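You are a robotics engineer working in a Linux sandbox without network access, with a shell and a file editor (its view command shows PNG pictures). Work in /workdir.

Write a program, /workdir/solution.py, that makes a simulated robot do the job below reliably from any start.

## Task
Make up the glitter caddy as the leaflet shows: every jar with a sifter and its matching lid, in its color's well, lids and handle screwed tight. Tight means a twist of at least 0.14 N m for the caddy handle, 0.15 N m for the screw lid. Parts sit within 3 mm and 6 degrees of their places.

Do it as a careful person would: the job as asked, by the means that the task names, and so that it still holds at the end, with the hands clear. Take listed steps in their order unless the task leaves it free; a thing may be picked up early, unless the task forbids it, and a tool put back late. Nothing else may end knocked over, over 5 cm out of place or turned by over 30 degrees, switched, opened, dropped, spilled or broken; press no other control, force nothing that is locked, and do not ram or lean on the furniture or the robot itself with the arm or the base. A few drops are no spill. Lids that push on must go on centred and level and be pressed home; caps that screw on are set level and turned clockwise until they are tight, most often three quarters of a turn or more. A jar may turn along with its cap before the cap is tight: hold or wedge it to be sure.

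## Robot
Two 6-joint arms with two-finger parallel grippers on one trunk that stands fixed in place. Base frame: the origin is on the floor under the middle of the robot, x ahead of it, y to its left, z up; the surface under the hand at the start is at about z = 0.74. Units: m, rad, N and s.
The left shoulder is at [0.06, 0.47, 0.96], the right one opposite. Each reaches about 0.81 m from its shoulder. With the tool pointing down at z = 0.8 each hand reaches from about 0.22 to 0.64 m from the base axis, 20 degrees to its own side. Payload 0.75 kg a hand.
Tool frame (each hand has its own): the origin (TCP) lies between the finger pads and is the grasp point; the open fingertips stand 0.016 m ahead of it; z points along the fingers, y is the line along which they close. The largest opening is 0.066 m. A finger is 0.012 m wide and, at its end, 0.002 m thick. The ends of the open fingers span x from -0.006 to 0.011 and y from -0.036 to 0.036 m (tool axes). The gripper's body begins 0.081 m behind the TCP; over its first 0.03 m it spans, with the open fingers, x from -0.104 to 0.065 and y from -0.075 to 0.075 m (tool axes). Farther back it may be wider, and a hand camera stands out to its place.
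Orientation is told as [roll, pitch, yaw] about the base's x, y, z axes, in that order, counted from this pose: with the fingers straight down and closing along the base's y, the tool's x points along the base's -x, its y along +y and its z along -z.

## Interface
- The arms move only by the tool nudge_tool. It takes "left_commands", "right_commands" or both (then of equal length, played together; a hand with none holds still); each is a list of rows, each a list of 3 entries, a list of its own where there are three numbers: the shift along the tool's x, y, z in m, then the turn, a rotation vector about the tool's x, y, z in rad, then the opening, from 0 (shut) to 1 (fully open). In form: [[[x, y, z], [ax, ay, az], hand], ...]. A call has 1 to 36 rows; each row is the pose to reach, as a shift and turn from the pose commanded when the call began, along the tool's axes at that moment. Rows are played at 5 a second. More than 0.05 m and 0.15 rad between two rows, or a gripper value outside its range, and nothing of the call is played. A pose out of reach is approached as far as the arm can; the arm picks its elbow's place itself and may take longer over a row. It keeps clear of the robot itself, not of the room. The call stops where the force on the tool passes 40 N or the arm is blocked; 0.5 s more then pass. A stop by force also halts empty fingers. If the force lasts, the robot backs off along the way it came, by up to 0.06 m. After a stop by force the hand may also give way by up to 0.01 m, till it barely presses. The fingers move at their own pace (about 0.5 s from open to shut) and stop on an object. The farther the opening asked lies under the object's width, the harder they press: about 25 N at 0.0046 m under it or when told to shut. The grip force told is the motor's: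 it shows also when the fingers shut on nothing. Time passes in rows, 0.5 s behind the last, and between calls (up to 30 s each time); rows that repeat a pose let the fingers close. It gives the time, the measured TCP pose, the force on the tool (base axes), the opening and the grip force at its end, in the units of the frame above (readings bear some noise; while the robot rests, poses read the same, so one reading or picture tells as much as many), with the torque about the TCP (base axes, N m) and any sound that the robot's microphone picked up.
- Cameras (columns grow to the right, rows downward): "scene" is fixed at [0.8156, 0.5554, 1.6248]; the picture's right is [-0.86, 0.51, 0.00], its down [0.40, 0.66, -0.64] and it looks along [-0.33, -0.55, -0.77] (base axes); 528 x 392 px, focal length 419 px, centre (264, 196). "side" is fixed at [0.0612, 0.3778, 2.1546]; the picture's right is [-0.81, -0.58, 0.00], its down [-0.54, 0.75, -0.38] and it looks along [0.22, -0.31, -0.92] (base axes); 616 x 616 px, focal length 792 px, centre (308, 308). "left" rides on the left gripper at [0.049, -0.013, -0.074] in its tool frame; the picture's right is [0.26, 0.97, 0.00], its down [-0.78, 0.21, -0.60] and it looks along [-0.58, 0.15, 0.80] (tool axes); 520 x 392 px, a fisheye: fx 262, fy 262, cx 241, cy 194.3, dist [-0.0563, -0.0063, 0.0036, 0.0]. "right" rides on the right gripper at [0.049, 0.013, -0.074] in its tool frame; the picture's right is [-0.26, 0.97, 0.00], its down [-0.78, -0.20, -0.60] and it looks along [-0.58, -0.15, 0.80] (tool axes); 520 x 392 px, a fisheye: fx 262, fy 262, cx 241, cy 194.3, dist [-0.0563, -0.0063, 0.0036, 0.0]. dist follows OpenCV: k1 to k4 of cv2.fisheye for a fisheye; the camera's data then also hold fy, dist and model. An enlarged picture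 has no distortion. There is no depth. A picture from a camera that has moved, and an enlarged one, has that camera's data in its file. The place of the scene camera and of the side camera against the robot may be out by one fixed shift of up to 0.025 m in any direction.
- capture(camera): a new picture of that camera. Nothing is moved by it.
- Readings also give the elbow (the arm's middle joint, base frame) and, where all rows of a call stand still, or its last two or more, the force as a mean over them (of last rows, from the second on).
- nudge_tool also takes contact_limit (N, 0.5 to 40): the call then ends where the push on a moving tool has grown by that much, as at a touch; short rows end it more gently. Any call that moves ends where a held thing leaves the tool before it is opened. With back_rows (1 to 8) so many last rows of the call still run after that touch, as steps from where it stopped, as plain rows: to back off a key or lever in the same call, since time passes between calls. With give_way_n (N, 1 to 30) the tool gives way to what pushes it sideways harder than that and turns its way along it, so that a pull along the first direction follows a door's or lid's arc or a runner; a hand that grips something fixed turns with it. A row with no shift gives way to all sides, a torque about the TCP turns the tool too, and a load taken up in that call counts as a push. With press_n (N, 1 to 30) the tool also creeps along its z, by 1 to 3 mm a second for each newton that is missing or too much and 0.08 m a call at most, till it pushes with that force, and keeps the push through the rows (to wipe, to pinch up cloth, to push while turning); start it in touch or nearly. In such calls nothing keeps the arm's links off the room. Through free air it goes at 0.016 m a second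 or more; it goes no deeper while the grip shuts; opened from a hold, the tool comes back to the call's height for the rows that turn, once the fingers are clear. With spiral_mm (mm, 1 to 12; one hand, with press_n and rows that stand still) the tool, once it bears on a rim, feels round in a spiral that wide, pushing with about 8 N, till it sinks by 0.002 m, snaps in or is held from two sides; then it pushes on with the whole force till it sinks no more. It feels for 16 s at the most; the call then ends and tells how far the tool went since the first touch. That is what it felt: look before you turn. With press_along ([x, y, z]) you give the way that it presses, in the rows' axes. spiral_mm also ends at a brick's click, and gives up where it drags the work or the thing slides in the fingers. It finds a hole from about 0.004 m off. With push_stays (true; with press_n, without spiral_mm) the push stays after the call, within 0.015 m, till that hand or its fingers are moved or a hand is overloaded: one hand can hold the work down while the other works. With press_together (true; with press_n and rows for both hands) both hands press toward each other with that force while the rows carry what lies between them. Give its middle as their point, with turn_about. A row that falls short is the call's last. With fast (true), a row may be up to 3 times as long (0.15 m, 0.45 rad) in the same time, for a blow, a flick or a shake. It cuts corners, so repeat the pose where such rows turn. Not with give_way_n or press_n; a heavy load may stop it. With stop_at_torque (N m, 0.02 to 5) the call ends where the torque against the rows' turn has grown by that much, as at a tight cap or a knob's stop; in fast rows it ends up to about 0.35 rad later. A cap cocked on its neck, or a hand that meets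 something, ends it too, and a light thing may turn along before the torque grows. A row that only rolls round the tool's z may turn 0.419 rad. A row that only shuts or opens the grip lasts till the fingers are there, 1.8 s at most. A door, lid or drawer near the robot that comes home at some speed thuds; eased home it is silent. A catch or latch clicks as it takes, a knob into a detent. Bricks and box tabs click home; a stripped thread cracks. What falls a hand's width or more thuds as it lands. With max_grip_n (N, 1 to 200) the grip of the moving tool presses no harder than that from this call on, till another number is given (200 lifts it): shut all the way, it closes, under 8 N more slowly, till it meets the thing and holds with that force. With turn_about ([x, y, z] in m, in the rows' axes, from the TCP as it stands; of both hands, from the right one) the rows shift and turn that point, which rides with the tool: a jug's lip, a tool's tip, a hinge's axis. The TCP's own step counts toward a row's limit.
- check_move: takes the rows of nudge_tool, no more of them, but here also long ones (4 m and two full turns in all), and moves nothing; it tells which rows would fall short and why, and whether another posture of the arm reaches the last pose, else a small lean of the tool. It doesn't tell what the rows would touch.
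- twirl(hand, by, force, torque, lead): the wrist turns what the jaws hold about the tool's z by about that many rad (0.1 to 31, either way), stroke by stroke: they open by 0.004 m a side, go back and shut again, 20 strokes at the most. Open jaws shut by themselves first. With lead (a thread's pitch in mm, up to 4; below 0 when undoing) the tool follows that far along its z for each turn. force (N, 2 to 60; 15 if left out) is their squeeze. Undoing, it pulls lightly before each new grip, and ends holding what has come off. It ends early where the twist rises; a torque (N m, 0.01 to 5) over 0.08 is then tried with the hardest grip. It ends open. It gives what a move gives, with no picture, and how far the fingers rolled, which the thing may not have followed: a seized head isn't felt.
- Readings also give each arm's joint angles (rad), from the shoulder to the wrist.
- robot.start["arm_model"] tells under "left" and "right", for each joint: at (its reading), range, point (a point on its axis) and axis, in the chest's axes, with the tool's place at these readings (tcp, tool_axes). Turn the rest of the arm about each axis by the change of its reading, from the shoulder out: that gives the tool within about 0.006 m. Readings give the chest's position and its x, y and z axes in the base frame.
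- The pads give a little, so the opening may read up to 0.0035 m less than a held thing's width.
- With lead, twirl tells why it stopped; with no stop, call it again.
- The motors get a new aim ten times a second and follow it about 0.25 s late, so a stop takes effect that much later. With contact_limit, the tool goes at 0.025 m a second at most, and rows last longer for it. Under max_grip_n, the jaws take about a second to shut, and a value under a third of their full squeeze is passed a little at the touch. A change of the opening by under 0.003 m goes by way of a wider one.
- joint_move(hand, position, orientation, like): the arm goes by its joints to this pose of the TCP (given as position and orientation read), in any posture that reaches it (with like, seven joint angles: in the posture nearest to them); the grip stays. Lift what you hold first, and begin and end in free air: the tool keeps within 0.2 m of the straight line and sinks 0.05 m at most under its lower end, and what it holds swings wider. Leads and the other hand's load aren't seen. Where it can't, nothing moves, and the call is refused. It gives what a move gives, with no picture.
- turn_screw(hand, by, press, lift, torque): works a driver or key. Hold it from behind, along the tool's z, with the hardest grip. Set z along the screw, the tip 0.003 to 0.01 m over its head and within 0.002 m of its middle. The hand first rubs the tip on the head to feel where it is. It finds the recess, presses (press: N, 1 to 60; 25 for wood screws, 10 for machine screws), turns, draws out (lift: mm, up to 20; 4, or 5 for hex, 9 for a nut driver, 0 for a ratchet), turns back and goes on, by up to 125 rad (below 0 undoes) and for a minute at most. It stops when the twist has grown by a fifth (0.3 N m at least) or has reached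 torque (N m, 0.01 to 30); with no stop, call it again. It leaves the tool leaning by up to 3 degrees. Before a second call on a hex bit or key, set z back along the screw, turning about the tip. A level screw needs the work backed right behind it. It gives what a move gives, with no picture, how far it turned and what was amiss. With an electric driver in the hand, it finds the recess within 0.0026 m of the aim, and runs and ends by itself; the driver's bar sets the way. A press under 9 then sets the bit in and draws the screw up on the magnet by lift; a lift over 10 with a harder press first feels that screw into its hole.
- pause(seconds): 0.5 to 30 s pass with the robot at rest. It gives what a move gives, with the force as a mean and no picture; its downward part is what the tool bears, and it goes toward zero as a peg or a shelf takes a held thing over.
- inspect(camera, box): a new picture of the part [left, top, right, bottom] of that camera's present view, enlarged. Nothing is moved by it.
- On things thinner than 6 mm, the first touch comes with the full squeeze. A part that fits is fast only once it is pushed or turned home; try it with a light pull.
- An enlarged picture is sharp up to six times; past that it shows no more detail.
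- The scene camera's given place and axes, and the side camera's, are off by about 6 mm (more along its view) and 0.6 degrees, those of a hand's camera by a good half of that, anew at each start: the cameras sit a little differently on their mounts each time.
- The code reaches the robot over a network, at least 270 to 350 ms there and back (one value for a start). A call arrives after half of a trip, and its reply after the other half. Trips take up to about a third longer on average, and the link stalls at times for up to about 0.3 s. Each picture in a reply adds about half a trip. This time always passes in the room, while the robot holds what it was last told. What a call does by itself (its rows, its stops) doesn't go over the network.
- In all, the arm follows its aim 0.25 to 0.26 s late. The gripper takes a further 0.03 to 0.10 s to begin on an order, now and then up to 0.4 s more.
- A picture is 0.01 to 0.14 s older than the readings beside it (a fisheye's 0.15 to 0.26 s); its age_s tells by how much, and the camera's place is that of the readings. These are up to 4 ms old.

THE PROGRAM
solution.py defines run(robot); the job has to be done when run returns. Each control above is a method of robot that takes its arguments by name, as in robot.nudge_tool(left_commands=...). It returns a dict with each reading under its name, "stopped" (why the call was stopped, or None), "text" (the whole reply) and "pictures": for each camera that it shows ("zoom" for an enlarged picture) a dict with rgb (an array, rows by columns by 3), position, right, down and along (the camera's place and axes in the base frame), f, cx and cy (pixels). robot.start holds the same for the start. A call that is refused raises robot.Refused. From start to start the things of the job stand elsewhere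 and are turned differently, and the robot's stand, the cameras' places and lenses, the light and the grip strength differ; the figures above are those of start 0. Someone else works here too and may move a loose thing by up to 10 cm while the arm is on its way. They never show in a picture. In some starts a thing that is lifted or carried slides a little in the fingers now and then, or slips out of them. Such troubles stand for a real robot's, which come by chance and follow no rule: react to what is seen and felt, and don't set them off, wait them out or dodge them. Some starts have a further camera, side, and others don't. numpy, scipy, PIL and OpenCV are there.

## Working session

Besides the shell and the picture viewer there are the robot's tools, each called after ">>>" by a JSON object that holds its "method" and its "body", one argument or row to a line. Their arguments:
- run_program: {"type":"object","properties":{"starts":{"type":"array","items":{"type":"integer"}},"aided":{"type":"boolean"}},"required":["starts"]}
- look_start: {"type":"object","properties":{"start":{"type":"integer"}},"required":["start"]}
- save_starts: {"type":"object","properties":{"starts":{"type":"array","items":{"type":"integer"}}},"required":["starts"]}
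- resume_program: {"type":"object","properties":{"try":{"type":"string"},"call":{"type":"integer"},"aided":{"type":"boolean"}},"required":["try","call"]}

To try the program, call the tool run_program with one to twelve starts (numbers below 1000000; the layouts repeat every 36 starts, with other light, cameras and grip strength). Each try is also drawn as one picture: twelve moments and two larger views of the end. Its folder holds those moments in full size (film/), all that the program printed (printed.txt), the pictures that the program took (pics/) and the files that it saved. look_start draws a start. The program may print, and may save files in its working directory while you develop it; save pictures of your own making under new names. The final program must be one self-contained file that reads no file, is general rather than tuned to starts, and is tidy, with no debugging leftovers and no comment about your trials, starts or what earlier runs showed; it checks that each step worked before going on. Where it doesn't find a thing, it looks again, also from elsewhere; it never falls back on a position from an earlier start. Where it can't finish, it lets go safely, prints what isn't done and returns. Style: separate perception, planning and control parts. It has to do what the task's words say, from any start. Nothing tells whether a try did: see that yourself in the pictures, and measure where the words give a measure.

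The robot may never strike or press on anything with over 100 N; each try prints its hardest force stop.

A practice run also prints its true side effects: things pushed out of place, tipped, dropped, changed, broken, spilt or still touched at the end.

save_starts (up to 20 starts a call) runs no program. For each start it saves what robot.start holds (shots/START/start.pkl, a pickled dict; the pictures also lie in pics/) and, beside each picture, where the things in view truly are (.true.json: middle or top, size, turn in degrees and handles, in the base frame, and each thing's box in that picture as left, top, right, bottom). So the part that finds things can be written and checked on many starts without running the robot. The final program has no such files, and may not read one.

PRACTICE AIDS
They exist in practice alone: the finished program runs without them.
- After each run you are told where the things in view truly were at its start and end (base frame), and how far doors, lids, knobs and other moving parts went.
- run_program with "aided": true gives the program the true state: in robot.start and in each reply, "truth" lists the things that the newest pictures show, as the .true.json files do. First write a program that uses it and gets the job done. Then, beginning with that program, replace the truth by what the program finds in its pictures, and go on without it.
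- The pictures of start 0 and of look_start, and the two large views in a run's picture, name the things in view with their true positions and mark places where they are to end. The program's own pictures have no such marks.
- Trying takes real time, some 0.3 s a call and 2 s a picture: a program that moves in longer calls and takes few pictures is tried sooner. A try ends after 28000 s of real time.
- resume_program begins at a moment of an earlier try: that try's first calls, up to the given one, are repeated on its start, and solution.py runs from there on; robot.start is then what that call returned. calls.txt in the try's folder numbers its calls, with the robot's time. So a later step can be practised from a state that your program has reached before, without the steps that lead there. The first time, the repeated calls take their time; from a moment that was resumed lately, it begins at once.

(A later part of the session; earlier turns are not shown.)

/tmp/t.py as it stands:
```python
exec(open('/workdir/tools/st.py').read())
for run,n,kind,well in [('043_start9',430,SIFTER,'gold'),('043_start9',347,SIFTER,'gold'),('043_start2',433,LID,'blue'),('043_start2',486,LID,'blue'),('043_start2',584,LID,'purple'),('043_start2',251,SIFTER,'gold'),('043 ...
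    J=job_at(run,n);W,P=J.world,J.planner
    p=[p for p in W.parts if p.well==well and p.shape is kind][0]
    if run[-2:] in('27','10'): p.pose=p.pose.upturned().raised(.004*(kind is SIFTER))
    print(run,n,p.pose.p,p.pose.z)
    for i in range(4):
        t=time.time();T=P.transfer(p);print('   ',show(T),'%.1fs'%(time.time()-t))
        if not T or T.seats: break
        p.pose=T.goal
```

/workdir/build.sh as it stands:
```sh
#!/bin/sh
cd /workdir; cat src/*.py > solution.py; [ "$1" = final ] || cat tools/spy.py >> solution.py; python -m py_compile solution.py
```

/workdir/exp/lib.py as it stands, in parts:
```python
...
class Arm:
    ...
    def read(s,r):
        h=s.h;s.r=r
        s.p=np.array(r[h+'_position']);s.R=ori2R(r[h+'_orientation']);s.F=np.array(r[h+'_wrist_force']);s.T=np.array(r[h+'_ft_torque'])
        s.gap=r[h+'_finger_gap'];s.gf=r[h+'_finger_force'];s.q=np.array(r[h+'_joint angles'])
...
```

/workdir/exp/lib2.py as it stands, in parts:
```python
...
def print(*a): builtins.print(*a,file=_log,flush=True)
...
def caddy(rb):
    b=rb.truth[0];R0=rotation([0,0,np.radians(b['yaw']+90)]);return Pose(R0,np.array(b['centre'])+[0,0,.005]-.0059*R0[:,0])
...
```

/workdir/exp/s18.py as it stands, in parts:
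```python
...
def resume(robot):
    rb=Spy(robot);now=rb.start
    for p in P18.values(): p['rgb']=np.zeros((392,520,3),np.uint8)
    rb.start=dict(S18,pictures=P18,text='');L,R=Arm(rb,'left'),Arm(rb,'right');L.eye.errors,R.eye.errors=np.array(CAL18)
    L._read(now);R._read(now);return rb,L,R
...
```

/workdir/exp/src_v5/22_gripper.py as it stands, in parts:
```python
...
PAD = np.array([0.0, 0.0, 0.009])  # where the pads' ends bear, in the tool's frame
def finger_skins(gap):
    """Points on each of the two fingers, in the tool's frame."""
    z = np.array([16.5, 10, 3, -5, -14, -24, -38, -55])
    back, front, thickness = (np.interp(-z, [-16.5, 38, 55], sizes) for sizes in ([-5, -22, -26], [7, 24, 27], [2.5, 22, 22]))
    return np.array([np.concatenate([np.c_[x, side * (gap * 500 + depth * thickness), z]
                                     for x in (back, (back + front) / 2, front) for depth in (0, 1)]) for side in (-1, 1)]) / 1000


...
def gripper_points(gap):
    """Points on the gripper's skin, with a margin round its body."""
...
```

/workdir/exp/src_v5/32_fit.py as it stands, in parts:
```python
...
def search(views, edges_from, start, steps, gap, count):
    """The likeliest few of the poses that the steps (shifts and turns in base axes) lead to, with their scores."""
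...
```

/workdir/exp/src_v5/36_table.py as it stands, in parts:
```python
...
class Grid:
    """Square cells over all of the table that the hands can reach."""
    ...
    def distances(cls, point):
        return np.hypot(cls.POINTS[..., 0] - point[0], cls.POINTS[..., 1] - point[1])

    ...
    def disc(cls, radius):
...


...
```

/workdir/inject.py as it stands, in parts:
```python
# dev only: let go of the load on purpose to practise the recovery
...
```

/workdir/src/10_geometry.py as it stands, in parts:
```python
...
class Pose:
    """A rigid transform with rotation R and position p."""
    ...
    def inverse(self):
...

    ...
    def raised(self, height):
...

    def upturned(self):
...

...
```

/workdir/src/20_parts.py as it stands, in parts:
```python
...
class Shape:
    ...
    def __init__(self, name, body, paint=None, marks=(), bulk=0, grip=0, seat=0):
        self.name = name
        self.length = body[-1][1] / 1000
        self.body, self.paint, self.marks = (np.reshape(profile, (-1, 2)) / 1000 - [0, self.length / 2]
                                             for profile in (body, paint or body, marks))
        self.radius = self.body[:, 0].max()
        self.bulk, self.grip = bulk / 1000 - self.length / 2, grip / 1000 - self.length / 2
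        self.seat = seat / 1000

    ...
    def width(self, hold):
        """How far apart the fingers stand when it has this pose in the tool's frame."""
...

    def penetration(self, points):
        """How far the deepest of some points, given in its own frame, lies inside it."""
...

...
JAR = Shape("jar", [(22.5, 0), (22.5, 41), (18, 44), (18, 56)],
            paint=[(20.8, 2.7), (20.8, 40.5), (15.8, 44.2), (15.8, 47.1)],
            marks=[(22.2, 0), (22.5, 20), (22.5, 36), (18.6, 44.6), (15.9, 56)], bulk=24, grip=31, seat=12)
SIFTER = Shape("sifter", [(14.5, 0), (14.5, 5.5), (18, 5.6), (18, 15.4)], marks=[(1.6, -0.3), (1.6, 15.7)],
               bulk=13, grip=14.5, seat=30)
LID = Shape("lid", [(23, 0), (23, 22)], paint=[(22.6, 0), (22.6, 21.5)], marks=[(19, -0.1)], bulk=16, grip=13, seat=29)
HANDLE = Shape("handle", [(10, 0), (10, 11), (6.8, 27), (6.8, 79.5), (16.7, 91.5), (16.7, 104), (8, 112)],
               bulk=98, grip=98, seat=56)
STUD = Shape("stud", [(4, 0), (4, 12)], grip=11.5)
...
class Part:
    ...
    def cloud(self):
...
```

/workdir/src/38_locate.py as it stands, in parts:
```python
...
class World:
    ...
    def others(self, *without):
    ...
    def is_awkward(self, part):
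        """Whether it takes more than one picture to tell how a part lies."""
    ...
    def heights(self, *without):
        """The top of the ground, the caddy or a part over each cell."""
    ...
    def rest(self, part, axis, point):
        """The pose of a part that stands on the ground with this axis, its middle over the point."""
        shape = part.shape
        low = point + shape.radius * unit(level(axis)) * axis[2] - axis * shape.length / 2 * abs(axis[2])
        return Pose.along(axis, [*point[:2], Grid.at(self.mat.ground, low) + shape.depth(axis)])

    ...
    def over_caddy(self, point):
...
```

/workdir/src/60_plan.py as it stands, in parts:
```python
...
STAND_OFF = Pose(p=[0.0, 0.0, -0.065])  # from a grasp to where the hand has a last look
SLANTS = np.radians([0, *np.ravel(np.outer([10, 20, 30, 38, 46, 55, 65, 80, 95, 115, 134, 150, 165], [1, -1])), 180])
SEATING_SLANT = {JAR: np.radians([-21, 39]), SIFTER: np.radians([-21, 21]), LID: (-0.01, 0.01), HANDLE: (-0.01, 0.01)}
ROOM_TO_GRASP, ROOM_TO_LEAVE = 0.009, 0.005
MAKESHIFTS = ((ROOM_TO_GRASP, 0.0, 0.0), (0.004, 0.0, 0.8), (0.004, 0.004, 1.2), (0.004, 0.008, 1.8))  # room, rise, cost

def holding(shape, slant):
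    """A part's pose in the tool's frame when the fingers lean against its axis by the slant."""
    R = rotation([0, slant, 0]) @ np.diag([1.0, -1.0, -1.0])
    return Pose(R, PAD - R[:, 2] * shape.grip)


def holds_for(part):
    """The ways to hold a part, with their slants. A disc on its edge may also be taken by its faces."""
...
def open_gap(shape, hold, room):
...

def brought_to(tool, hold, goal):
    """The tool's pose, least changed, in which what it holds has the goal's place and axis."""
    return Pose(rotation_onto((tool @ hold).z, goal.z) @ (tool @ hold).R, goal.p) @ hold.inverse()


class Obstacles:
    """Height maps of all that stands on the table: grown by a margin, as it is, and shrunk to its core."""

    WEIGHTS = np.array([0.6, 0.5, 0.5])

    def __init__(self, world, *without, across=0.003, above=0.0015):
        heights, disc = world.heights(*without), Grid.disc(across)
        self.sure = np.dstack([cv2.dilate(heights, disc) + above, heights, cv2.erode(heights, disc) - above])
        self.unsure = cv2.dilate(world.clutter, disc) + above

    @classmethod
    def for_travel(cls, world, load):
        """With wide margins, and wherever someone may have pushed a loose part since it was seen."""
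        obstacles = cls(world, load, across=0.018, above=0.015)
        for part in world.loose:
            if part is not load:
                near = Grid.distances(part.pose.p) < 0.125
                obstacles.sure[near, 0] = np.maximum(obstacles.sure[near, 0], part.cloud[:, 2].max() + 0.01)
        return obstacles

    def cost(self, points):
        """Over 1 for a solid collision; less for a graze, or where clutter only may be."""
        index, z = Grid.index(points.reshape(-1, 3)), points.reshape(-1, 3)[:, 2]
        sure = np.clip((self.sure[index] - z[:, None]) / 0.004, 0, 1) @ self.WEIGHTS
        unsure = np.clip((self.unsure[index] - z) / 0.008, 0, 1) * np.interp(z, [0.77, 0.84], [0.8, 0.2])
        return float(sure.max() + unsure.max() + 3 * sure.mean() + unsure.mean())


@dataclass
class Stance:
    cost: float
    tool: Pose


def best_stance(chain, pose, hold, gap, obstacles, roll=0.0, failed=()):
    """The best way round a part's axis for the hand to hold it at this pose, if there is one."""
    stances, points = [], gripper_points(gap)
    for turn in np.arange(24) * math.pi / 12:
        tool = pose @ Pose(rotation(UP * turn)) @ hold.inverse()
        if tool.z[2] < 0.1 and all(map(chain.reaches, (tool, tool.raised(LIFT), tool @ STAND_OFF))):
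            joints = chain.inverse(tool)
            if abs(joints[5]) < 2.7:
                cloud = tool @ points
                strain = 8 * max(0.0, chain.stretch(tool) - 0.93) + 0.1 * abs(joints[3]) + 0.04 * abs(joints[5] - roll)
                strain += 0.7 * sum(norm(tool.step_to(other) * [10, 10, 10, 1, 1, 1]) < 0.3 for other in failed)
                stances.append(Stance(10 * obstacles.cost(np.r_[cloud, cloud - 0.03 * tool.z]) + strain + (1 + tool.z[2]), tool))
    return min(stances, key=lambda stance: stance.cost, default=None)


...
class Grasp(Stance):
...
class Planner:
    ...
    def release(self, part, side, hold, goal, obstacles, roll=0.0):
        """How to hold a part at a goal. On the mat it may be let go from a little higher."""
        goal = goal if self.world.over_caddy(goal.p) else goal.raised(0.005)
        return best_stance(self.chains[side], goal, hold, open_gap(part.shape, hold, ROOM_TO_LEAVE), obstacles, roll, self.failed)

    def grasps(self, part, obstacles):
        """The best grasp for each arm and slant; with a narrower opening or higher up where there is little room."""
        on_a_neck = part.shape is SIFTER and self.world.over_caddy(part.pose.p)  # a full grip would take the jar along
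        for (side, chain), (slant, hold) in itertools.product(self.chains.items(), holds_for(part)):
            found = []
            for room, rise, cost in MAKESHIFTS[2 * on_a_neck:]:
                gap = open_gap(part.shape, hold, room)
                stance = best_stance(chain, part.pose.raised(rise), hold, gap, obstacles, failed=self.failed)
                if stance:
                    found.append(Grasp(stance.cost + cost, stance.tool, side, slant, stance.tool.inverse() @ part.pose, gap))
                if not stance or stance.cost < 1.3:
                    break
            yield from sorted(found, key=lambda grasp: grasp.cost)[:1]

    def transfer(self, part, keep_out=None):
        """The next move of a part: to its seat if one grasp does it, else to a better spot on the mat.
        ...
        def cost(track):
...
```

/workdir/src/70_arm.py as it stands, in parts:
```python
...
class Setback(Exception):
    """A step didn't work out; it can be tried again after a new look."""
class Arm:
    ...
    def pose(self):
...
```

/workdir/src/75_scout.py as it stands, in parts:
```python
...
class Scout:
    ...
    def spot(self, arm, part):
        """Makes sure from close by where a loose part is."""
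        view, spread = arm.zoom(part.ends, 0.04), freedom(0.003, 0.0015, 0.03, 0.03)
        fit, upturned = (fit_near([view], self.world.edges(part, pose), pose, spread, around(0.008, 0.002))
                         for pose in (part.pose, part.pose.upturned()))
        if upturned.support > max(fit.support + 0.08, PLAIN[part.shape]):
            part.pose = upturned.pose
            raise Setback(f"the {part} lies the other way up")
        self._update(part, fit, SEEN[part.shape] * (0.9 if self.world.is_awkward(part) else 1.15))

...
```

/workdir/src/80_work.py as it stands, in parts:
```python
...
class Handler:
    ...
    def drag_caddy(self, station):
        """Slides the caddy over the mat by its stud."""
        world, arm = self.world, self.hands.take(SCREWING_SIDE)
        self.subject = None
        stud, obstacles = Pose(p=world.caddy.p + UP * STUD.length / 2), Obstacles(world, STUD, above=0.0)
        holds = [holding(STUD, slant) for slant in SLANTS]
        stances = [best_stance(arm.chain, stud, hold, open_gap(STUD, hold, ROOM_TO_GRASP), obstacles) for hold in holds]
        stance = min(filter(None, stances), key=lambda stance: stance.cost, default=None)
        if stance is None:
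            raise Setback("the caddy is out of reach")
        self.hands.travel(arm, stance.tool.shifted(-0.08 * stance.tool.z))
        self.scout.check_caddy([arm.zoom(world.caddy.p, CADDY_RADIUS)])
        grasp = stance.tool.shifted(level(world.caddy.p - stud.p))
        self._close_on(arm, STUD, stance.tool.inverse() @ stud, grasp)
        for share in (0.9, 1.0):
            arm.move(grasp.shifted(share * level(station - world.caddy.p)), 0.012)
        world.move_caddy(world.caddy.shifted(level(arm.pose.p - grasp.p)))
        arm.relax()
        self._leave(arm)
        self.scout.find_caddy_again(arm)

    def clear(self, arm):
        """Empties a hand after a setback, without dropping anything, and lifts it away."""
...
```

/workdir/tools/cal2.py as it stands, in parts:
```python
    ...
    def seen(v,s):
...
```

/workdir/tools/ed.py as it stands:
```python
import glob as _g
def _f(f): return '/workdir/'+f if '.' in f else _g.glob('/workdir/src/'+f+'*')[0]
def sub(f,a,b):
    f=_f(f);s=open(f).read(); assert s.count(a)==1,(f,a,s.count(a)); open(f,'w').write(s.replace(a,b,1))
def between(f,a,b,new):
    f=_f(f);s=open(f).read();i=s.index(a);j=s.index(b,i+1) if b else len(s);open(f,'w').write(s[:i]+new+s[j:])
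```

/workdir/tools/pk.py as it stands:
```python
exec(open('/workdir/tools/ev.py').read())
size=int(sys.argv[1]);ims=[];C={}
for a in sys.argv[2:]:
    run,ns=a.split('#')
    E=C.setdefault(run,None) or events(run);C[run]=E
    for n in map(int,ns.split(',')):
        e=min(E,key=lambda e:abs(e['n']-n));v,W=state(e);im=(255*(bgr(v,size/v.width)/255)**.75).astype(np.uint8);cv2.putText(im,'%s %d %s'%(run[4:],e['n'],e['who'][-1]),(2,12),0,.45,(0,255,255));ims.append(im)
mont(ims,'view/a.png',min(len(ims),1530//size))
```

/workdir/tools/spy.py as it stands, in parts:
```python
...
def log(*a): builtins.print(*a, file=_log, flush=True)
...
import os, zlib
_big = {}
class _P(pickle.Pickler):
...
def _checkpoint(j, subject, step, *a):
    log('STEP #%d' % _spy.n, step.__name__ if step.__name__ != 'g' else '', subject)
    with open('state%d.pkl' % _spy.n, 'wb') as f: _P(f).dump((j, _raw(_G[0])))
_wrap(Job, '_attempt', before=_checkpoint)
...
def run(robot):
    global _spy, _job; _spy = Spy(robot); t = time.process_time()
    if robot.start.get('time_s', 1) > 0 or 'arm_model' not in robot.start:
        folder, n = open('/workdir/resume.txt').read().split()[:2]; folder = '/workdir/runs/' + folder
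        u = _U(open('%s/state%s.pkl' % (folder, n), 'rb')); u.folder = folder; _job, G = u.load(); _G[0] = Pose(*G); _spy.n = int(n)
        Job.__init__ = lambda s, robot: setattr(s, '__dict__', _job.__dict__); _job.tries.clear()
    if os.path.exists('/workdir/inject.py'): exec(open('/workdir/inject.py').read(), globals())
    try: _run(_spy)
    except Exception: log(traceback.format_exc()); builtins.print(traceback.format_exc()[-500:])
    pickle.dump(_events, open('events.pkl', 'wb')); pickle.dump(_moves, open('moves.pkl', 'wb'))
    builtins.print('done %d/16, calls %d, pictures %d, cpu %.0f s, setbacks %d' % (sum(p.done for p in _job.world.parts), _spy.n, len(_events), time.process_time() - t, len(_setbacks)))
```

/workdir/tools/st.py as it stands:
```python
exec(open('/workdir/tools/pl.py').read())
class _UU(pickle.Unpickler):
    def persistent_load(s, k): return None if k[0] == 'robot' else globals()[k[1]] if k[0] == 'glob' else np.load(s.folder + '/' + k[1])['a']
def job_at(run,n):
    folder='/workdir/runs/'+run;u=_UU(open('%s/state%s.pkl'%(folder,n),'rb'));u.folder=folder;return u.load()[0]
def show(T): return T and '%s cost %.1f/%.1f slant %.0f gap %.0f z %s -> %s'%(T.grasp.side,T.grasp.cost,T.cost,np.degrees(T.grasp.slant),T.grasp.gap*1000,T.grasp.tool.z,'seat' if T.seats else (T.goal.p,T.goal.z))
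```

```bash
cd /workdir && python3 - <<'EOF'
exec(open('tools/ed.py').read())
sub('60_','MAKESHIFTS = ((ROOM_TO_GRASP, 0.0, 0.0), (0.004, 0.0, 0.8), (0.004, 0.004, 1.2), (0.004, 0.008, 1.8))  # room, rise, cost',
'''MAKESHIFTS = ((ROOM_TO_GRASP, 0.0, 0.0), (0.004, 0.0, 0.8),  # room, rise, cost
              (0.004, 0.004, 1.2), (0.004, 0.008, 1.6), (0.004, 0.012, 2.2))''')
sub('60_','''def brought_to(tool''','''def has_purchase(shape, hold):
    """Whether both fingers close on enough of a part that has this pose in the tool's frame."""
    return all(shape.penetration(hold.inverse() @ skin) > 0.0025 for skin in finger_skins(shape.width(hold) - 0.008))


def brought_to(tool''')
between('60_','def best_stance(','''    for turn in''','''def best_stance(chain, shape, pose, hold, room, obstacles, roll=0.0, failed=()):
    """The best way round a part's axis for the hand to hold it at this pose, with room to open, if there is one."""
    stances, points = [], np.concatenate([gripper_points(open_gap(shape, hold, room)), *finger_skins(shape.width(hold))])
''')
sub('60_','best_stance(self.chains[side], goal, hold, open_gap(part.shape, hold, ROOM_TO_LEAVE), obstacles','best_stance(self.chains[side], part.shape, goal, hold, ROOM_TO_LEAVE, obstacles')
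between('60_','''                gap = open_gap(part.shape, hold, room)
''','''            yield from sorted(found''','''                stance = best_stance(chain, shape, part.pose.raised(rise), hold, room, obstacles, failed=self.failed)
                if not stance or not has_purchase(shape, held := stance.tool.inverse() @ part.pose):
                    break
                found.append(Grasp(stance.cost + cost, stance.tool, side, slant, held, open_gap(shape, hold, room)))
                if stance.cost < 1.3:
                    break
''')
sub('60_','''        on_a_neck = part.shape is SIFTER and''','''        shape = part.shape
        on_a_neck = shape is SIFTER and''')
sub('80_','''        holds = [holding(STUD, slant) for slant in SLANTS]
        stances = [best_stance(arm.chain, stud, hold, open_gap(STUD, hold, ROOM_TO_GRASP), obstacles) for hold in holds]
''','''        stances = [best_stance(arm.chain, STUD, stud, holding(STUD, slant), ROOM_TO_GRASP, obstacles) for slant in SLANTS]
''')
EOF
./build.sh; python3 /tmp/t.py | cut -c1-170 | grep -A1 "^043"; cat > /tmp/t2.py <<'EOF'
exec(open('/workdir/tools/st.py').read())
for sh in (JAR,SIFTER,LID,HANDLE): print(sh.name,[int(has_purchase(sh,holding(sh,s))) for s in SLANTS])
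import re
for run in ('043_start9','043_start10'):
  L=open('runs/%s/log.txt'%run).read().split('STEP #')
  for b in L[4:16]:
    m=re.match(r'(\d+) transfer (.*)',b);k=re.search(r'PICK.*?((left|right) cost.*)',b)
    if not m or not k: continue
    J=job_at(run,m[1]);p=[p for p in J.world.parts if str(p)==m[2]][0]
    if p.pose: print(p,'|',k[1][:45],'|',show(J.planner.transfer(p))[:40])
EOF
python3 /tmp/t2.py
```

```text
043_start9 430 [ 0.32 -0.24  0.77] [-0.68  0.73  0.  ]
    right cost 0.1/4.7 slant 80 gap 54 z [ 0.08 -0.16 -0.98] -> (array([ 0.33, -0.28,  0.77]), array([1., 0., 0.])) 2.2s
--
043_start9 347 [ 0.42 -0.04  0.79] [ 0.88 -0.48  0.03]
    right cost 13.8/19.1 slant 115 gap 44 z [ 0.4  -0.2  -0.89] -> (array([ 0.36, -0.25,  0.77]), array([ 0.5 , -0.87,  0.  ])) 6.6s
--
043_start2 433 [ 0.41 -0.06  0.79] [0.52 0.84 0.16]
    left cost 12.7/15.7 slant -46 gap 54 z [-0.12 -0.6  -0.79] -> (array([0.32, 0.08, 0.76]), array([0., 0., 1.])) 7.7s
--
043_start2 486 [ 0.41 -0.07  0.79] [-0.73 -0.68 -0.09]
    right cost 1.3/6.9 slant 180 gap 30 z [-0.07  0.2  -0.98] -> (array([ 0.33, -0.28,  0.77]), array([-0.5 ,  0.87, -0.  ])) 8.3s
--
043_start2 584 [ 0.27 -0.03  0.76] [-0.22  0.01  0.98]
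    right cost 0.1/0.1 slant 0 gap 64 z [ 0.22 -0.01 -0.98] -> seat 0.5s
043_start2 251 [ 0.54 -0.29  0.77] [0.78 0.63 0.05]
    right cost 0.0/4.8 slant 80 gap 54 z [-0.08 -0.1  -0.99] -> (array([ 0.54, -0.29,  0.77]), array([ 0.5 , -0.87,  0.  ])) 1.1s
--
043_start27 534 [ 0.39 -0.06  0.79] [-0.12 -0.3  -0.95]
    right cost 5.7/9.8 slant 134 gap 54 z [ 0.08  0.45 -0.89] -> (array([ 0.37, -0.29,  0.77]), array([-0.5 ,  0.87, -0.  ])) 5.8s
--
043_start10 567 [ 0.38 -0.06  0.79] [-0.27 -0.12 -0.96]
    right cost 11.4/15.5 slant 134 gap 54 z [ 0.42  0.25 -0.87] -> (array([ 0.31, -0.28,  0.77]), array([-0.5 ,  0.87, -0.  ])) 5.6s
--
043_start10 419 [ 0.32 -0.11  0.82] [-0. -0. -1.]
    right cost 2.9/6.6 slant 115 gap 44 z [-0.88  0.23 -0.42] -> (array([ 0.33, -0.28,  0.77]), array([-0.5 ,  0.87, -0.  ])) 4.8s
--
043_start10 392 [ 0.33 -0.23  0.76] [-0. -0. -1.]
    right cost 2.6/6.6 slant 134 gap 44 z [-0.69  0.19 -0.69] -> (array([ 0.31, -0.28,  0.77]), array([-0.5 ,  0.87, -0.  ])) 4.8s
jar [1, 1, 1, 1, 1, 1, 1, 1, 1, 1, 1, 1, 1, 1, 1, 1, 1, 1, 1, 1, 1, 1, 1, 1, 1, 1, 1, 1]
sifter [1, 1, 1, 1, 1, 1, 1, 1, 1, 1, 1, 1, 1, 1, 1, 1, 1, 1, 1, 1, 1, 1, 1, 1, 1, 1, 1, 1]
lid [1, 1, 1, 1, 1, 1, 1, 1, 1, 1, 1, 1, 1, 1, 1, 1, 1, 1, 1, 1, 1, 1, 1, 1, 1, 1, 1, 1]
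handle [1, 1, 1, 1, 1, 1, 1, 1, 1, 1, 1, 1, 1, 1, 1, 1, 1, 1, 1, 1, 1, 1, 1, 1, 1, 1, 1, 1]
jar for the purple well | left cost 0.4/1.0 slant 38 gap 63 seat | left cost 0.4/1.0 slant 38 gap 63 z [-0.
jar for the pink well | left cost 0.3/0.7 slant 30 gap 63 seat | left cost 0.3/0.7 slant 30 gap 63 z [ 0.
jar for the blue well | left cost 0.2/0.5 slant 20 gap 63 seat | left cost 0.2/0.5 slant 20 gap 63 z [ 0.
jar for the gold well | left cost 0.1/0.2 slant 10 gap 63 seat | left cost 0.1/0.2 slant 10 gap 63 z [ 0.
jar for the gold well | right cost 0.0/0.1 slant 10 gap 63 seat | right cost 0.0/0.1 slant 10 gap 63 z [ 0
jar for the green well | left cost 0.0/0.1 slant 10 gap 63 seat | left cost 0.0/0.1 slant 10 gap 63 z [ 0.
sifter for the purple well | right cost 0.0/0.0 slant 0 gap 54 seat | right cost 0.0/0.0 slant 0 gap 54 z [ 0.
sifter for the pink well | right cost 0.0/0.0 slant 0 gap 54 seat | right cost 0.0/0.0 slant 0 gap 54 z [ 0.
sifter for the blue well | right cost 0.0/0.0 slant 0 gap 54 seat | right cost 0.0/0.0 slant 0 gap 54 z [ 0.
sifter for the blue well | right cost 0.0/0.0 slant 0 gap 54 seat | right cost 0.0/0.0 slant 0 gap 54 z [ 0.
jar for the purple well | left cost 0.2/0.8 slant 30 gap 63 seat | left cost 0.2/0.8 slant 30 gap 63 z [ 0.
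jar for the pink well | left cost 0.3/0.7 slant 30 gap 63 seat | left cost 0.3/0.7 slant 30 gap 63 z [ 0.
jar for the blue well | left cost 0.1/0.3 slant 20 gap 63 seat | left cost 0.1/0.3 slant 20 gap 63 z [ 0.
jar for the gold well | left cost 0.0/0.1 slant 10 gap 63 seat | left cost 0.0/0.2 slant 10 gap 63 z [ 0.
jar for the gold well | right cost 0.0/0.0 slant 0 gap 63 seat | right cost 0.0/0.0 slant 0 gap 63 z [ 0.
jar for the gold well | left cost 0.0/0.1 slant 10 gap 63 seat | left cost 0.0/0.1 slant 10 gap 63 z [ 0.
jar for the green well | left cost 0.1/0.2 slant 10 gap 63 seat | left cost 0.1/0.2 slant 10 gap 63 z [ 0.
```

```bash
cd /workdir && cat > /tmp/t3.py <<'EOF'
exec(open('/workdir/tools/st.py').read())
J=job_at('043_start9',347);W,P=J.world,J.planner
p=[p for p in W.sifters if p.well=='gold'][0];print((p.pose.p-W.caddy.p)*1000,p.pose.z,[(j.pose.p-p.pose.p)[:2]*1000 for j in W.jars])
O=Obstacles(W,p)
for side in SIDES:
  for slant,hold in holds_for(p):
    r=[]
    for room,rise,c in MAKESHIFTS:
        s=best_stance(P.chains[side],p.shape,p.pose.raised(rise),hold,room,O)
        r.append(s and (round(float(s.cost),1),has_purchase(p.shape,s.tool.inverse()@p.pose)))
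    if any(x and x[0]<13.5 for x in r) or slant>3: print(side,round(np.degrees(slant)),r)
EOF
python3 /tmp/t3.py;python3 tools/pk.py 300 "043_start9#349,351,353" "043_start2#435,437,439,443"  "043_start10#569,571,573"
```

```text
[43.85 35.1  17.75] [ 0.88 -0.48  0.03] [array([ 19.23, -35.95]), array([-24.19,  23.24]), array([-94.17,   2.5 ]), array([-95.69, -71.98]), array([-25.15, -95.3 ])]
right 115 [(17.1, True), (17.2, True), (17.0, True), (16.2, True), (11.6, True)]
right 180 [None, None, None, None, None]
right 180 [(18.0, True), (17.4, True), (17.1, True), (16.5, True), (11.3, False)]
right 180 [(19.2, True), (18.2, True), (17.6, True), (17.2, True), (16.7, True)]
left 95 [(16.3, True), (16.2, True), (6.7, False), (6.6, False), (6.6, False)]
left 115 [(15.4, True), (15.5, True), (11.8, False), (11.6, False), (11.5, False)]
left -115 [(17.2, True), (15.8, True), (12.1, False), (11.9, False), (11.8, False)]
left 180 [None, None, None, None, None]
left 180 [(18.4, True), (18.0, True), (17.8, True), (17.4, True), (17.1, True)]
left 180 [(18.7, True), (18.2, True), (18.0, True), (17.5, True), (17.2, True)]
```

View /workdir/view/a.png

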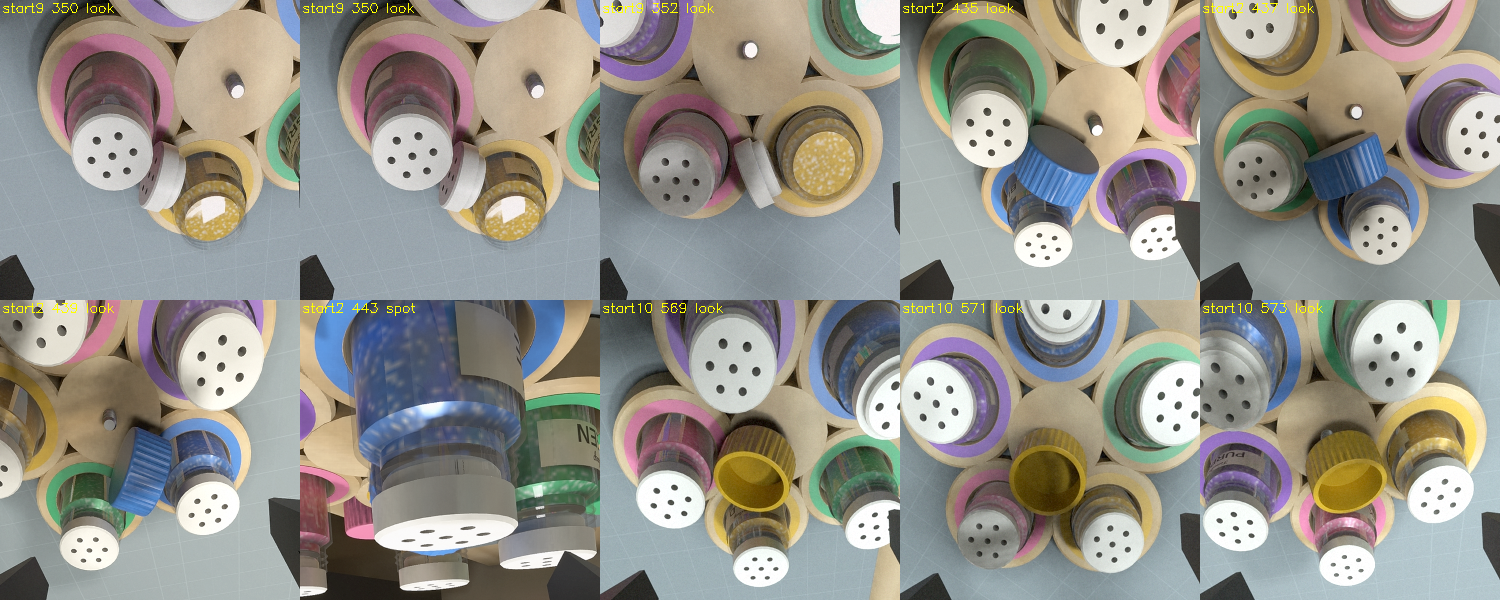

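```bash
cd /workdir && python3 - <<'EOF'
exec(open('tools/ed.py').read())
between('60_','class Obstacles:','''

@dataclass
class Stance''','''class Obstacles:
    """All that stands on the table, grown by a margin: the crowded parts in the caddy as they are, the rest as height maps."""

    def __init__(self, world, *without, across=0.003, above=0.0015):
        self.placed, self.margin = [part for part in world.others(*without) if part.placed], across
        self.sure, self.unsure, self.crowd = (cv2.dilate(layer, Grid.disc(across)) + above for layer in
                                              (world.heights(*without, *self.placed), world.clutter, world.heights(*without)))

    @classmethod
    def for_travel(cls, world, load):
        """With wide margins, and wherever someone may have pushed a loose part since it was seen."""
        obstacles = cls(world, load, across=0.018, above=0.015)
        for part in world.loose:
            if part is not load:
                near = Grid.distances(part.pose.p) < 0.125
                obstacles.sure[near] = np.maximum(obstacles.sure[near], part.cloud[:, 2].max() + 0.01)
        return obstacles

    def cost(self, points):
        """About 1 for a solid collision; less for a graze, or where clutter only may be."""
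        index, z = Grid.index(points), points[..., 2]
        sure = np.clip((self.sure[index] - z) / 0.004, 0, 1)
        unsure = np.clip((self.unsure[index] - z) / 0.008, 0, 1) * np.interp(z, [0.77, 0.84], [0.8, 0.2])
        close = points[self.crowd[index] > z]
        depths = [part.shape.penetration(part.pose.inverse() @ close) for part in self.placed] if len(close) else []
        crowded = np.interp(max(depths, default=-1.0), [-self.margin, 0.0, 0.02], [0.0, 0.25, 3.0])
        return float(sure.max() + unsure.max() + sure.mean() + unsure.mean() + crowded)
''')
sub('60_','''    return Pose(R, PAD - R[:, 2] * shape.grip)''','''    return Pose(R, PAD - R[:, 2] * np.interp(abs(slant), [0.8, 1.4], [shape.grip, shape.waist]))''')
sub('20_','''        self.bulk, self.grip =''','''        self.waist = self.body[self.body[:, 0] == self.radius, 1].mean()
        self.bulk, self.grip =''')
sub('60_','65, 80, 95, 115, 134, 150, 165]','65, 78, 90, 102, 117, 134, 150, 165]')
sub('60_','np.r_[cloud, cloud - 0.03 * tool.z]','cloud - np.outer([0, 0.015, 0.035], tool.z)[:, None]')
sub('60_','''                stances.append(Stance(10 * obstacles.cost(cloud - np.outer([0, 0.015, 0.035], tool.z)[:, None]) + strain + (1 + tool.z[2]), tool))''','''                stances.append(Stance(10 * obstacles.cost(approach) + strain + (1 + tool.z[2]), tool))''')
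sub('60_','''                cloud = tool @ points
''','''                approach = tool @ points - np.outer([0, 0.015, 0.035], tool.z)[:, None]
''')
sub('75_','''        if upturned.support > max(''','''        if self.world.is_awkward(part) and self.world.over_caddy(part.pose.p) and fit.length < 0.06:
            return  # hidden behind its neighbours, but it has just been examined
        if upturned.support > max(''')
EOF
sed -i 's/if self.world.is_awkward(part) and self.world.over_caddy(part.pose.p) and fit.length/if self.world.over_caddy(part.pose.p) and fit.length/' src/75_scout.py
./build.sh; python3 /tmp/t.py | cut -c1-170 | grep -A1 "^043" | grep -v "^--"; python3 /tmp/t2.py | cut -c1-120 | head -12
```

```text
043_start9 430 [ 0.32 -0.24  0.77] [-0.68  0.73  0.  ]
    right cost 0.1/4.7 slant 78 gap 54 z [ 0.1  -0.18 -0.98] -> (array([ 0.33, -0.28,  0.77]), array([1., 0., 0.])) 2.6s
043_start9 347 [ 0.42 -0.04  0.79] [ 0.88 -0.48  0.03]
    right cost 2.4/7.4 slant 102 gap 44 z [ 0.22 -0.09 -0.97] -> (array([ 0.36, -0.25,  0.77]), array([1., 0., 0.])) 7.9s
043_start2 433 [ 0.41 -0.06  0.79] [0.52 0.84 0.16]
    left cost 3.3/6.3 slant 46 gap 54 z [-0.12 -0.6  -0.79] -> (array([0.32, 0.08, 0.76]), array([0., 0., 1.])) 8.7s
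043_start2 486 [ 0.41 -0.07  0.79] [-0.73 -0.68 -0.09]
    right cost 0.9/6.5 slant 180 gap 30 z [-0.07  0.2  -0.98] -> (array([ 0.33, -0.28,  0.77]), array([-0.5 ,  0.87, -0.  ])) 9.5s
043_start2 584 [ 0.27 -0.03  0.76] [-0.22  0.01  0.98]
    right cost 0.1/0.1 slant 0 gap 64 z [ 0.22 -0.01 -0.98] -> seat 0.7s
043_start2 251 [ 0.54 -0.29  0.77] [0.78 0.63 0.05]
    right cost 0.1/4.8 slant 78 gap 54 z [-0.27  0.07 -0.96] -> (array([ 0.54, -0.29,  0.77]), array([ 0.5 , -0.87,  0.  ])) 1.3s
043_start27 534 [ 0.39 -0.06  0.79] [-0.12 -0.3  -0.95]
    right cost 1.9/6.4 slant 150 gap 54 z [ 0.01  0.2  -0.98] -> (array([ 0.37, -0.29,  0.77]), array([-0.5 ,  0.87, -0.  ])) 7.5s
043_start10 567 [ 0.38 -0.06  0.79] [-0.27 -0.12 -0.96]
    right cost 5.2/9.3 slant 134 gap 54 z [ 0.42  0.25 -0.87] -> (array([ 0.31, -0.28,  0.77]), array([-0.5 ,  0.87, -0.  ])) 7.1s
043_start10 419 [ 0.32 -0.11  0.82] [-0. -0. -1.]
    right cost 2.3/6.0 slant 117 gap 44 z [-0.86  0.23 -0.45] -> (array([ 0.31, -0.23,  0.77]), array([-0.5 ,  0.87, -0.  ])) 4.9s
043_start10 392 [ 0.33 -0.23  0.76] [-0. -0. -1.]
    right cost 2.0/5.9 slant 134 gap 44 z [-0.69  0.19 -0.69] -> (array([ 0.31, -0.28,  0.77]), array([-0.5 ,  0.87, -0.  ])) 5.6s
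jar [1, 1, 1, 1, 1, 1, 1, 1, 1, 1, 1, 1, 1, 1, 1, 1, 1, 1, 1, 1, 1, 1, 1, 1, 1, 1, 1, 1, 1, 1]
sifter [1, 1, 1, 1, 1, 1, 1, 1, 1, 1, 1, 1, 1, 1, 1, 1, 1, 1, 1, 1, 1, 1, 1, 1, 1, 1, 1, 1, 1, 1]
lid [1, 1, 1, 1, 1, 1, 1, 1, 1, 1, 1, 1, 1, 1, 1, 1, 1, 1, 1, 1, 1, 1, 1, 1, 1, 1, 1, 1, 1, 1]
handle [1, 1, 1, 1, 1, 1, 1, 1, 1, 1, 1, 1, 1, 1, 1, 1, 1, 1, 1, 1, 1, 1, 1, 1, 1, 1, 1, 1, 1, 1]
jar for the purple well | left cost 0.4/1.0 slant 38 gap 63 seat | left cost 0.4/1.0 slant 38 gap 63 z [-0.
jar for the pink well | left cost 0.3/0.7 slant 30 gap 63 seat | left cost 0.3/0.7 slant 30 gap 63 z [ 0.
jar for the blue well | left cost 0.2/0.5 slant 20 gap 63 seat | left cost 0.2/0.5 slant 20 gap 63 z [ 0.
jar for the gold well | left cost 0.1/0.2 slant 10 gap 63 seat | left cost 0.1/0.2 slant 10 gap 63 z [ 0.
jar for the gold well | right cost 0.0/0.1 slant 10 gap 63 seat | right cost 0.0/0.1 slant 10 gap 63 z [ 0
jar for the green well | left cost 0.0/0.1 slant 10 gap 63 seat | left cost 0.0/0.1 slant 10 gap 63 z [ 0.
sifter for the purple well | right cost 0.0/0.0 slant 0 gap 54 seat | right cost 0.0/0.0 slant 0 gap 54 z [ 0.
sifter for the pink well | right cost 0.0/0.0 slant 0 gap 54 seat | right cost 0.0/0.0 slant 0 gap 54 z [ 0.
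```

```bash
cd /workdir && python3 - <<'EOF'
exec(open('tools/ed.py').read())
between('60_','        on_a_neck = shape is SIFTER','        for (side, chain), (slant, hold)','')
sub('60_','MAKESHIFTS[2 * on_a_neck:]','MAKESHIFTS')
sub('60_','if stance.cost < 1.3:','if stance.cost < 1.0:')
sub('tools/spy.py',"folder, n = open('/workdir/resume.txt').read().split()[:2];","folder, n, _ = min([l.split() for l in open('/workdir/resume.txt')], key=lambda l: abs(float(l[2]) - robot.start.get('time_s', _spy.rb.pause(seconds=.5)['time_s'])));")
EOF
sed -i "s/    if robot.start.get('time_s', 1) > 0 or 'arm_model' not in robot.start:/&\n        now = robot.pause(seconds=.5)['time_s']/; s/robot.start.get('time_s', _spy.rb.pause(seconds=.5)\['time_s'\])/now/" tools/spy.py
./build.sh; sed -n 533,536p runs/043_start27/calls.txt | cut -c1-150
cat > tools/mark.sh <<'EOF'
#!/bin/sh
cd /workdir; t=$(awk -v n=$2 '$1=="#"n||$1==n||$1==n":"' runs/$1/calls.txt | grep -o "[0-9]*\.[0-9]*" | head -1); echo "$1 $2 $t" | tee -a resume.txt
EOF
chmod +x tools/mark.sh; rm -f resume.txt; tools/mark.sh 043_start27 534;  tools/mark.sh 043_start2 433; tools/mark.sh 043_start9 347; tools/mark.sh 043_start10 392
```

```text
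533 1116.0 s nudge_tool
534 1116.3 s inspect
535 1140.9 s nudge_tool
536 1141.3 s inspect
043_start27 534 1116.3
043_start2 433 785.5
043_start9 347 663.0
043_start10 392 784.0
```

>>> {"method": "resume_program", "body": {
  "try": "043_start2",
  "call": 433,
  "aided": true
}}

```text
start 2: the program ran to its end; ended at 1875 s after 496 calls; force stops 0; side effects: none; picture: runs/044_start2/film.png
truly, at the start (base frame, m): caddy base middle [0.502, 0.011, 0.765], turned 100.0 degrees; sifter middle [0.58, 0.373, 0.756], turned 78.0 degrees; sealed glitter jar middle [0.475, 0.305, 0.776], turned -1.0 degrees; sifter middle [0.538, 0.194, 0.756], turned 125.0 degrees; sealed glitter jar middle [0.328, 0.178, 0.776], turned -64.0 degrees; sifter middle [0.341, 0.101, 0.756], turned 8.0 degrees; sealed glitter jar middle [0.375, 0.429, 0.776], turned -102.0 degrees; sifter middle [0.275, -0.097, 0.752], turned -19.0 degrees; sealed glitter jar middle [0.549, 0.277, 0.776], turned 96.0 degrees; sifter middle [0.478, -0.355, 0.756], turned -11.0 degrees; sealed glitter jar middle [0.316, 0.291, 0.776], turned -147.0 degrees; caddy handle middle [0.585, -0.206, 0.804], turned -2.0 degrees; screw lid middle [0.304, -0.197, 0.759], turned -91.0 degrees; screw lid middle [0.678, -0.254, 0.751], turned 163.0 degrees; screw lid middle [0.457, -0.251, 0.759], turned 124.0 degrees; screw lid middle [0.516, -0.442, 0.756], turned -22.0 degrees
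truly, at the end (base frame, m): caddy base middle [0.372, -0.08, 0.765], turned 99.0 degrees; sifter middle [0.316, -0.089, 0.812], turned -55.0 degrees; sealed glitter jar middle [0.317, -0.088, 0.782], turned -82.0 degrees; sifter middle [0.422, -0.034, 0.812], turned -4.0 degrees; sealed glitter jar middle [0.368, -0.14, 0.782], turned 7.0 degrees; sifter middle [0.35, -0.023, 0.812], turned -118.0 degrees; sealed glitter jar middle [0.434, -0.107, 0.782], turned -3.0 degrees; sifter middle [0.368, -0.14, 0.812], turned 51.0 degrees; sealed glitter jar middle [0.422, -0.034, 0.782], turned -31.0 degrees; sifter middle [0.434, -0.107, 0.812], turned -74.0 degrees; sealed glitter jar middle [0.35, -0.022, 0.782], turned 72.0 degrees; caddy handle middle [0.378, -0.079, 0.826], turned -100.0 degrees; screw lid middle [0.317, -0.088, 0.811], turned 91.0 degrees; screw lid middle [0.368, -0.14, 0.811], turned 171.0 degrees; screw lid middle [0.434, -0.107, 0.811], turned 102.0 degrees; screw lid middle [0.422, -0.034, 0.811], turned 85.0 degrees
done 16/16, calls 928, pictures 100, cpu 75 s, setbacks 4
```

```bash
cd /workdir; grep "SETBACK\|INJECT\|PICK" runs/044_start2/log.txt | cut -c1-200; python3 - <<'EOF'
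exec(open('tools/ed.py').read())
sub('tools/spy.py',"""    with open('state%d.pkl'""","""    if _goal[0] and sum(p.placed for p in j.world.parts) >= _goal[0]: raise Setback('enough')
    with open('state%d.pkl'""")
sub('tools/spy.py',"_big = {}","_big = {}; _goal = [0]")
sub('tools/spy.py',"_job.tries.clear()","_job.tries.clear(); _goal[0] = sum(p.placed for p in _job.world.parts) + 1")
sub('tools/spy.py',"if os.path.exists('/workdir/inject.py'):","if os.path.exists('/workdir/inject.py') and not _goal[0]:")
EOF
./build.sh
```

```text
PICK t798 blue lid for the blue well [406.8 -65.4 793.9] ax[5.7 8.2 0. ] left cost 5.1/8.3 slant 55 gap 54 [318.  81. 759.] ax[0. 0.]
SETBACK #468 the lid for the blue well lies the other way up sup 1.13 vis 1.00
PICK t911 blue lid for the blue well [316.6  77.4 759.2] ax[0. 0.] right cost 0.0/7.9 slant -165 gap 64 [ 378. -246.  759.] ax[0. 0.]
PICK t963 blue lid for the blue well [ 380.6 -244.1  759.2] ax[0. 0.] right cost 0.4/4.4 slant 134 gap 64 [ 378. -246.  771.] ax[10.  0.  0.]
PICK t1004 blue lid for the blue well [ 378.  -248.5  771.7] ax[10.  -0.1  0. ] right cost 0.4/2.7 slant -46 gap 64 [ 363. -297.  759.] ax[0. 0.]
PICK t1041 blue lid for the blue well [ 364.2 -295.7  759.3] ax[0.  0.3] right cost 0.0/0.1 slant 0 gap 64 seat
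PICK t1127 purple lid for the purple well [ 390.2 -424.3  759.4] ax[0. 0.] right cost 0.0/0.0 slant 0 gap 64 seat
PICK t1201 green lid for the green well [ 462.1 -247.9  760. ] ax[0. 0.] right cost 0.0/0.0 slant 0 gap 64 seat
PICK t1286 pink lid for the pink well [ 308.9 -194.6  759.6] ax[0. 0.] right cost 0.0/0.0 slant 0 gap 64 seat
INJECT #667 lid for the pink well [-85.2 -79.   77.6]
SETBACK #669 the lid for the pink well slipped out of the fingers sup 0.94 vis 0.41
PICK t1333 pink lid for the pink well [ 297.  -153.5  759.9] ax[0. 0.] right cost 0.0/0.0 slant 0 gap 64 seat
PICK t1452 gold lid for the gold well [ 685.1 -249.4  751.8] ax[0. 0.] right cost 0.5/3.0 slant 46 gap 64 [ 552. -273.  759.] ax[0. 0.]
SETBACK #744 the fingers missed the lid sup 0.87 vis 1.00
PICK t1494 gold lid for the gold well [ 683.3 -248.9  752.1] ax[ 0.3 -0.6] right cost 3.8/6.0 slant 30 gap 64 [ 552. -273.  759.] ax[0. 0.]
PICK t1533 gold lid for the gold well [ 551.7 -272.   758.6] ax[-0.   1.3] right cost 0.0/0.0 slant 0 gap 64 seat
INJECT #785 lid for the gold well [ -4.7 -85.6  77. ]
SETBACK #787 the lid for the gold well slipped out of the fingers sup 1.06 vis 0.46
PICK t1582 gold lid for the gold well [ 340.  -234.   759.7] ax[0. 0.] right cost 0.0/0.0 slant 0 gap 64 seat
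PICK t1701 brown handle [ 590.8 -202.4  804.9] ax[0. 0.] right cost 0.1/1.9 slant 20 gap 51 [ 534. -234.  804.] ax[0. 0.]
PICK t1729 brown handle [ 533.6 -234.8  806.3] ax[0.  0.1] right cost 0.0/0.0 slant 0 gap 51 seat
```

>>> {"method": "resume_program", "body": {
  "try": "043_start27",
  "call": 534,
  "aided": true
}}

```text
start 27: the program ran to its end; ended at 1270 s after 71 calls; force stops 0; side effects: none; picture: runs/045_start27/film.png
truly, at the start (base frame, m): caddy base middle [0.481, -0.06, 0.765], turned 94.0 degrees; sifter middle [0.487, 0.301, 0.756], turned 90.0 degrees; sealed glitter jar middle [0.291, 0.34, 0.776], turned 8.0 degrees; sifter middle [0.436, 0.224, 0.756], turned -32.0 degrees; sealed glitter jar middle [0.27, 0.167, 0.773], turned -58.0 degrees; sifter middle [0.572, -0.214, 0.756], turned 42.0 degrees; sealed glitter jar middle [0.358, 0.233, 0.776], turned 49.0 degrees; sifter middle [0.293, 0.099, 0.756], turned -16.0 degrees; sealed glitter jar middle [0.418, 0.449, 0.772], turned 53.0 degrees; sifter middle [0.328, -0.228, 0.756], turned -171.0 degrees; sealed glitter jar middle [0.562, 0.098, 0.776], turned 106.0 degrees; caddy handle middle [0.298, -0.361, 0.804], turned 108.0 degrees; screw lid middle [0.421, -0.443, 0.756], turned -148.0 degrees; screw lid middle [0.489, -0.276, 0.759], turned -114.0 degrees; screw lid middle [0.652, -0.294, 0.751], turned 143.0 degrees; screw lid middle [0.295, -0.149, 0.759], turned -109.0 degrees
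truly, at the end (base frame, m): caddy base middle [0.378, -0.078, 0.765], turned 88.0 degrees; sifter middle [0.435, -0.041, 0.812], turned 40.0 degrees; sealed glitter jar middle [0.32, -0.077, 0.782], turned 35.0 degrees; sifter middle [0.32, -0.077, 0.812], turned -62.0 degrees; sealed glitter jar middle [0.364, -0.137, 0.782], turned 82.0 degrees; sifter middle [0.434, -0.116, 0.812], turned 57.0 degrees; sealed glitter jar middle [0.433, -0.117, 0.782], turned -101.0 degrees; sifter middle [0.366, -0.02, 0.812], turned -16.0 degrees; sealed glitter jar middle [0.435, -0.041, 0.782], turned -1.0 degrees; sifter middle [0.363, -0.136, 0.812], turned -170.0 degrees; sealed glitter jar middle [0.366, -0.02, 0.782], turned 76.0 degrees; caddy handle middle [0.298, -0.361, 0.804], turned 108.0 degrees; screw lid middle [0.421, -0.443, 0.756], turned -148.0 degrees; screw lid middle [0.489, -0.276, 0.759], turned -114.0 degrees; screw lid middle [0.652, -0.294, 0.751], turned 143.0 degrees; screw lid middle [0.435, -0.041, 0.812], turned 148.0 degrees
Stopped: enough. Not done: lid for the pink well, lid for the gold well, lid for the green well, lid for the blue well, lid for the purple well, handle
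done 10/16, calls 604, pictures 17, cpu 19 s, setbacks 1
```

>>> {"method": "resume_program", "body": {
  "try": "043_start10",
  "call": 392,
  "aided": true
}}

```text
start 10: the program ran to its end; ended at 1970 s after 327 calls; force stops 3, the hardest at 40 N; side effects: none; picture: runs/046_start10/film.png
truly, at the start (base frame, m): caddy base middle [0.486, -0.05, 0.765], turned -90.0 degrees; sifter middle [0.28, 0.372, 0.754], turned 60.0 degrees; sealed glitter jar middle [0.528, 0.281, 0.776], turned -132.0 degrees; sifter middle [0.349, 0.217, 0.756], turned -116.0 degrees; sealed glitter jar middle [0.287, 0.084, 0.776], turned -48.0 degrees; sifter middle [0.443, -0.192, 0.756], turned -72.0 degrees; sealed glitter jar middle [0.268, 0.277, 0.772], turned -171.0 degrees; sifter middle [0.3, -0.198, 0.756], turned -23.0 degrees; sealed glitter jar middle [0.431, 0.225, 0.776], turned 146.0 degrees; sifter middle [0.29, -0.042, 0.756], turned -3.0 degrees; sealed glitter jar middle [0.489, 0.126, 0.776], turned -52.0 degrees; caddy handle middle [0.402, -0.542, 0.796], turned -18.0 degrees; screw lid middle [0.486, -0.43, 0.759], turned -71.0 degrees; screw lid middle [0.342, -0.381, 0.759], turned -174.0 degrees; screw lid middle [0.415, -0.288, 0.759], turned 154.0 degrees; screw lid middle [0.554, -0.298, 0.759], turned 114.0 degrees
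truly, at the end (base frame, m): caddy base middle [0.375, -0.07, 0.765], turned -90.0 degrees; sifter middle [0.28, 0.372, 0.754], turned 60.0 degrees; sealed glitter jar middle [0.431, -0.069, 0.782], turned -177.0 degrees; sifter middle [0.349, 0.217, 0.756], turned -116.0 degrees; sealed glitter jar middle [0.388, -0.011, 0.782], turned 19.0 degrees; sifter middle [0.431, -0.069, 0.812], turned -57.0 degrees; sealed glitter jar middle [0.318, -0.035, 0.782], turned 173.0 degrees; sifter middle [0.338, -0.225, 0.756], turned 41.0 degrees; sealed glitter jar middle [0.318, -0.107, 0.782], turned 116.0 degrees; sifter middle [0.388, -0.127, 0.812], turned -14.0 degrees; sealed glitter jar middle [0.388, -0.128, 0.782], turned -67.0 degrees; caddy handle middle [0.402, -0.542, 0.796], turned -18.0 degrees; screw lid middle [0.486, -0.43, 0.759], turned -71.0 degrees; screw lid middle [0.342, -0.381, 0.759], turned -174.0 degrees; screw lid middle [0.415, -0.288, 0.759], turned 154.0 degrees; screw lid middle [0.554, -0.298, 0.759], turned 114.0 degrees
Stopped: too many tries with the lid for the blue well. Not done: lid for the pink well, lid for the gold well, lid for the green well, lid for the blue well, lid for the purple well, handle
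done 10/16, calls 759, pictures 151, cpu 1679 s, setbacks 10
```

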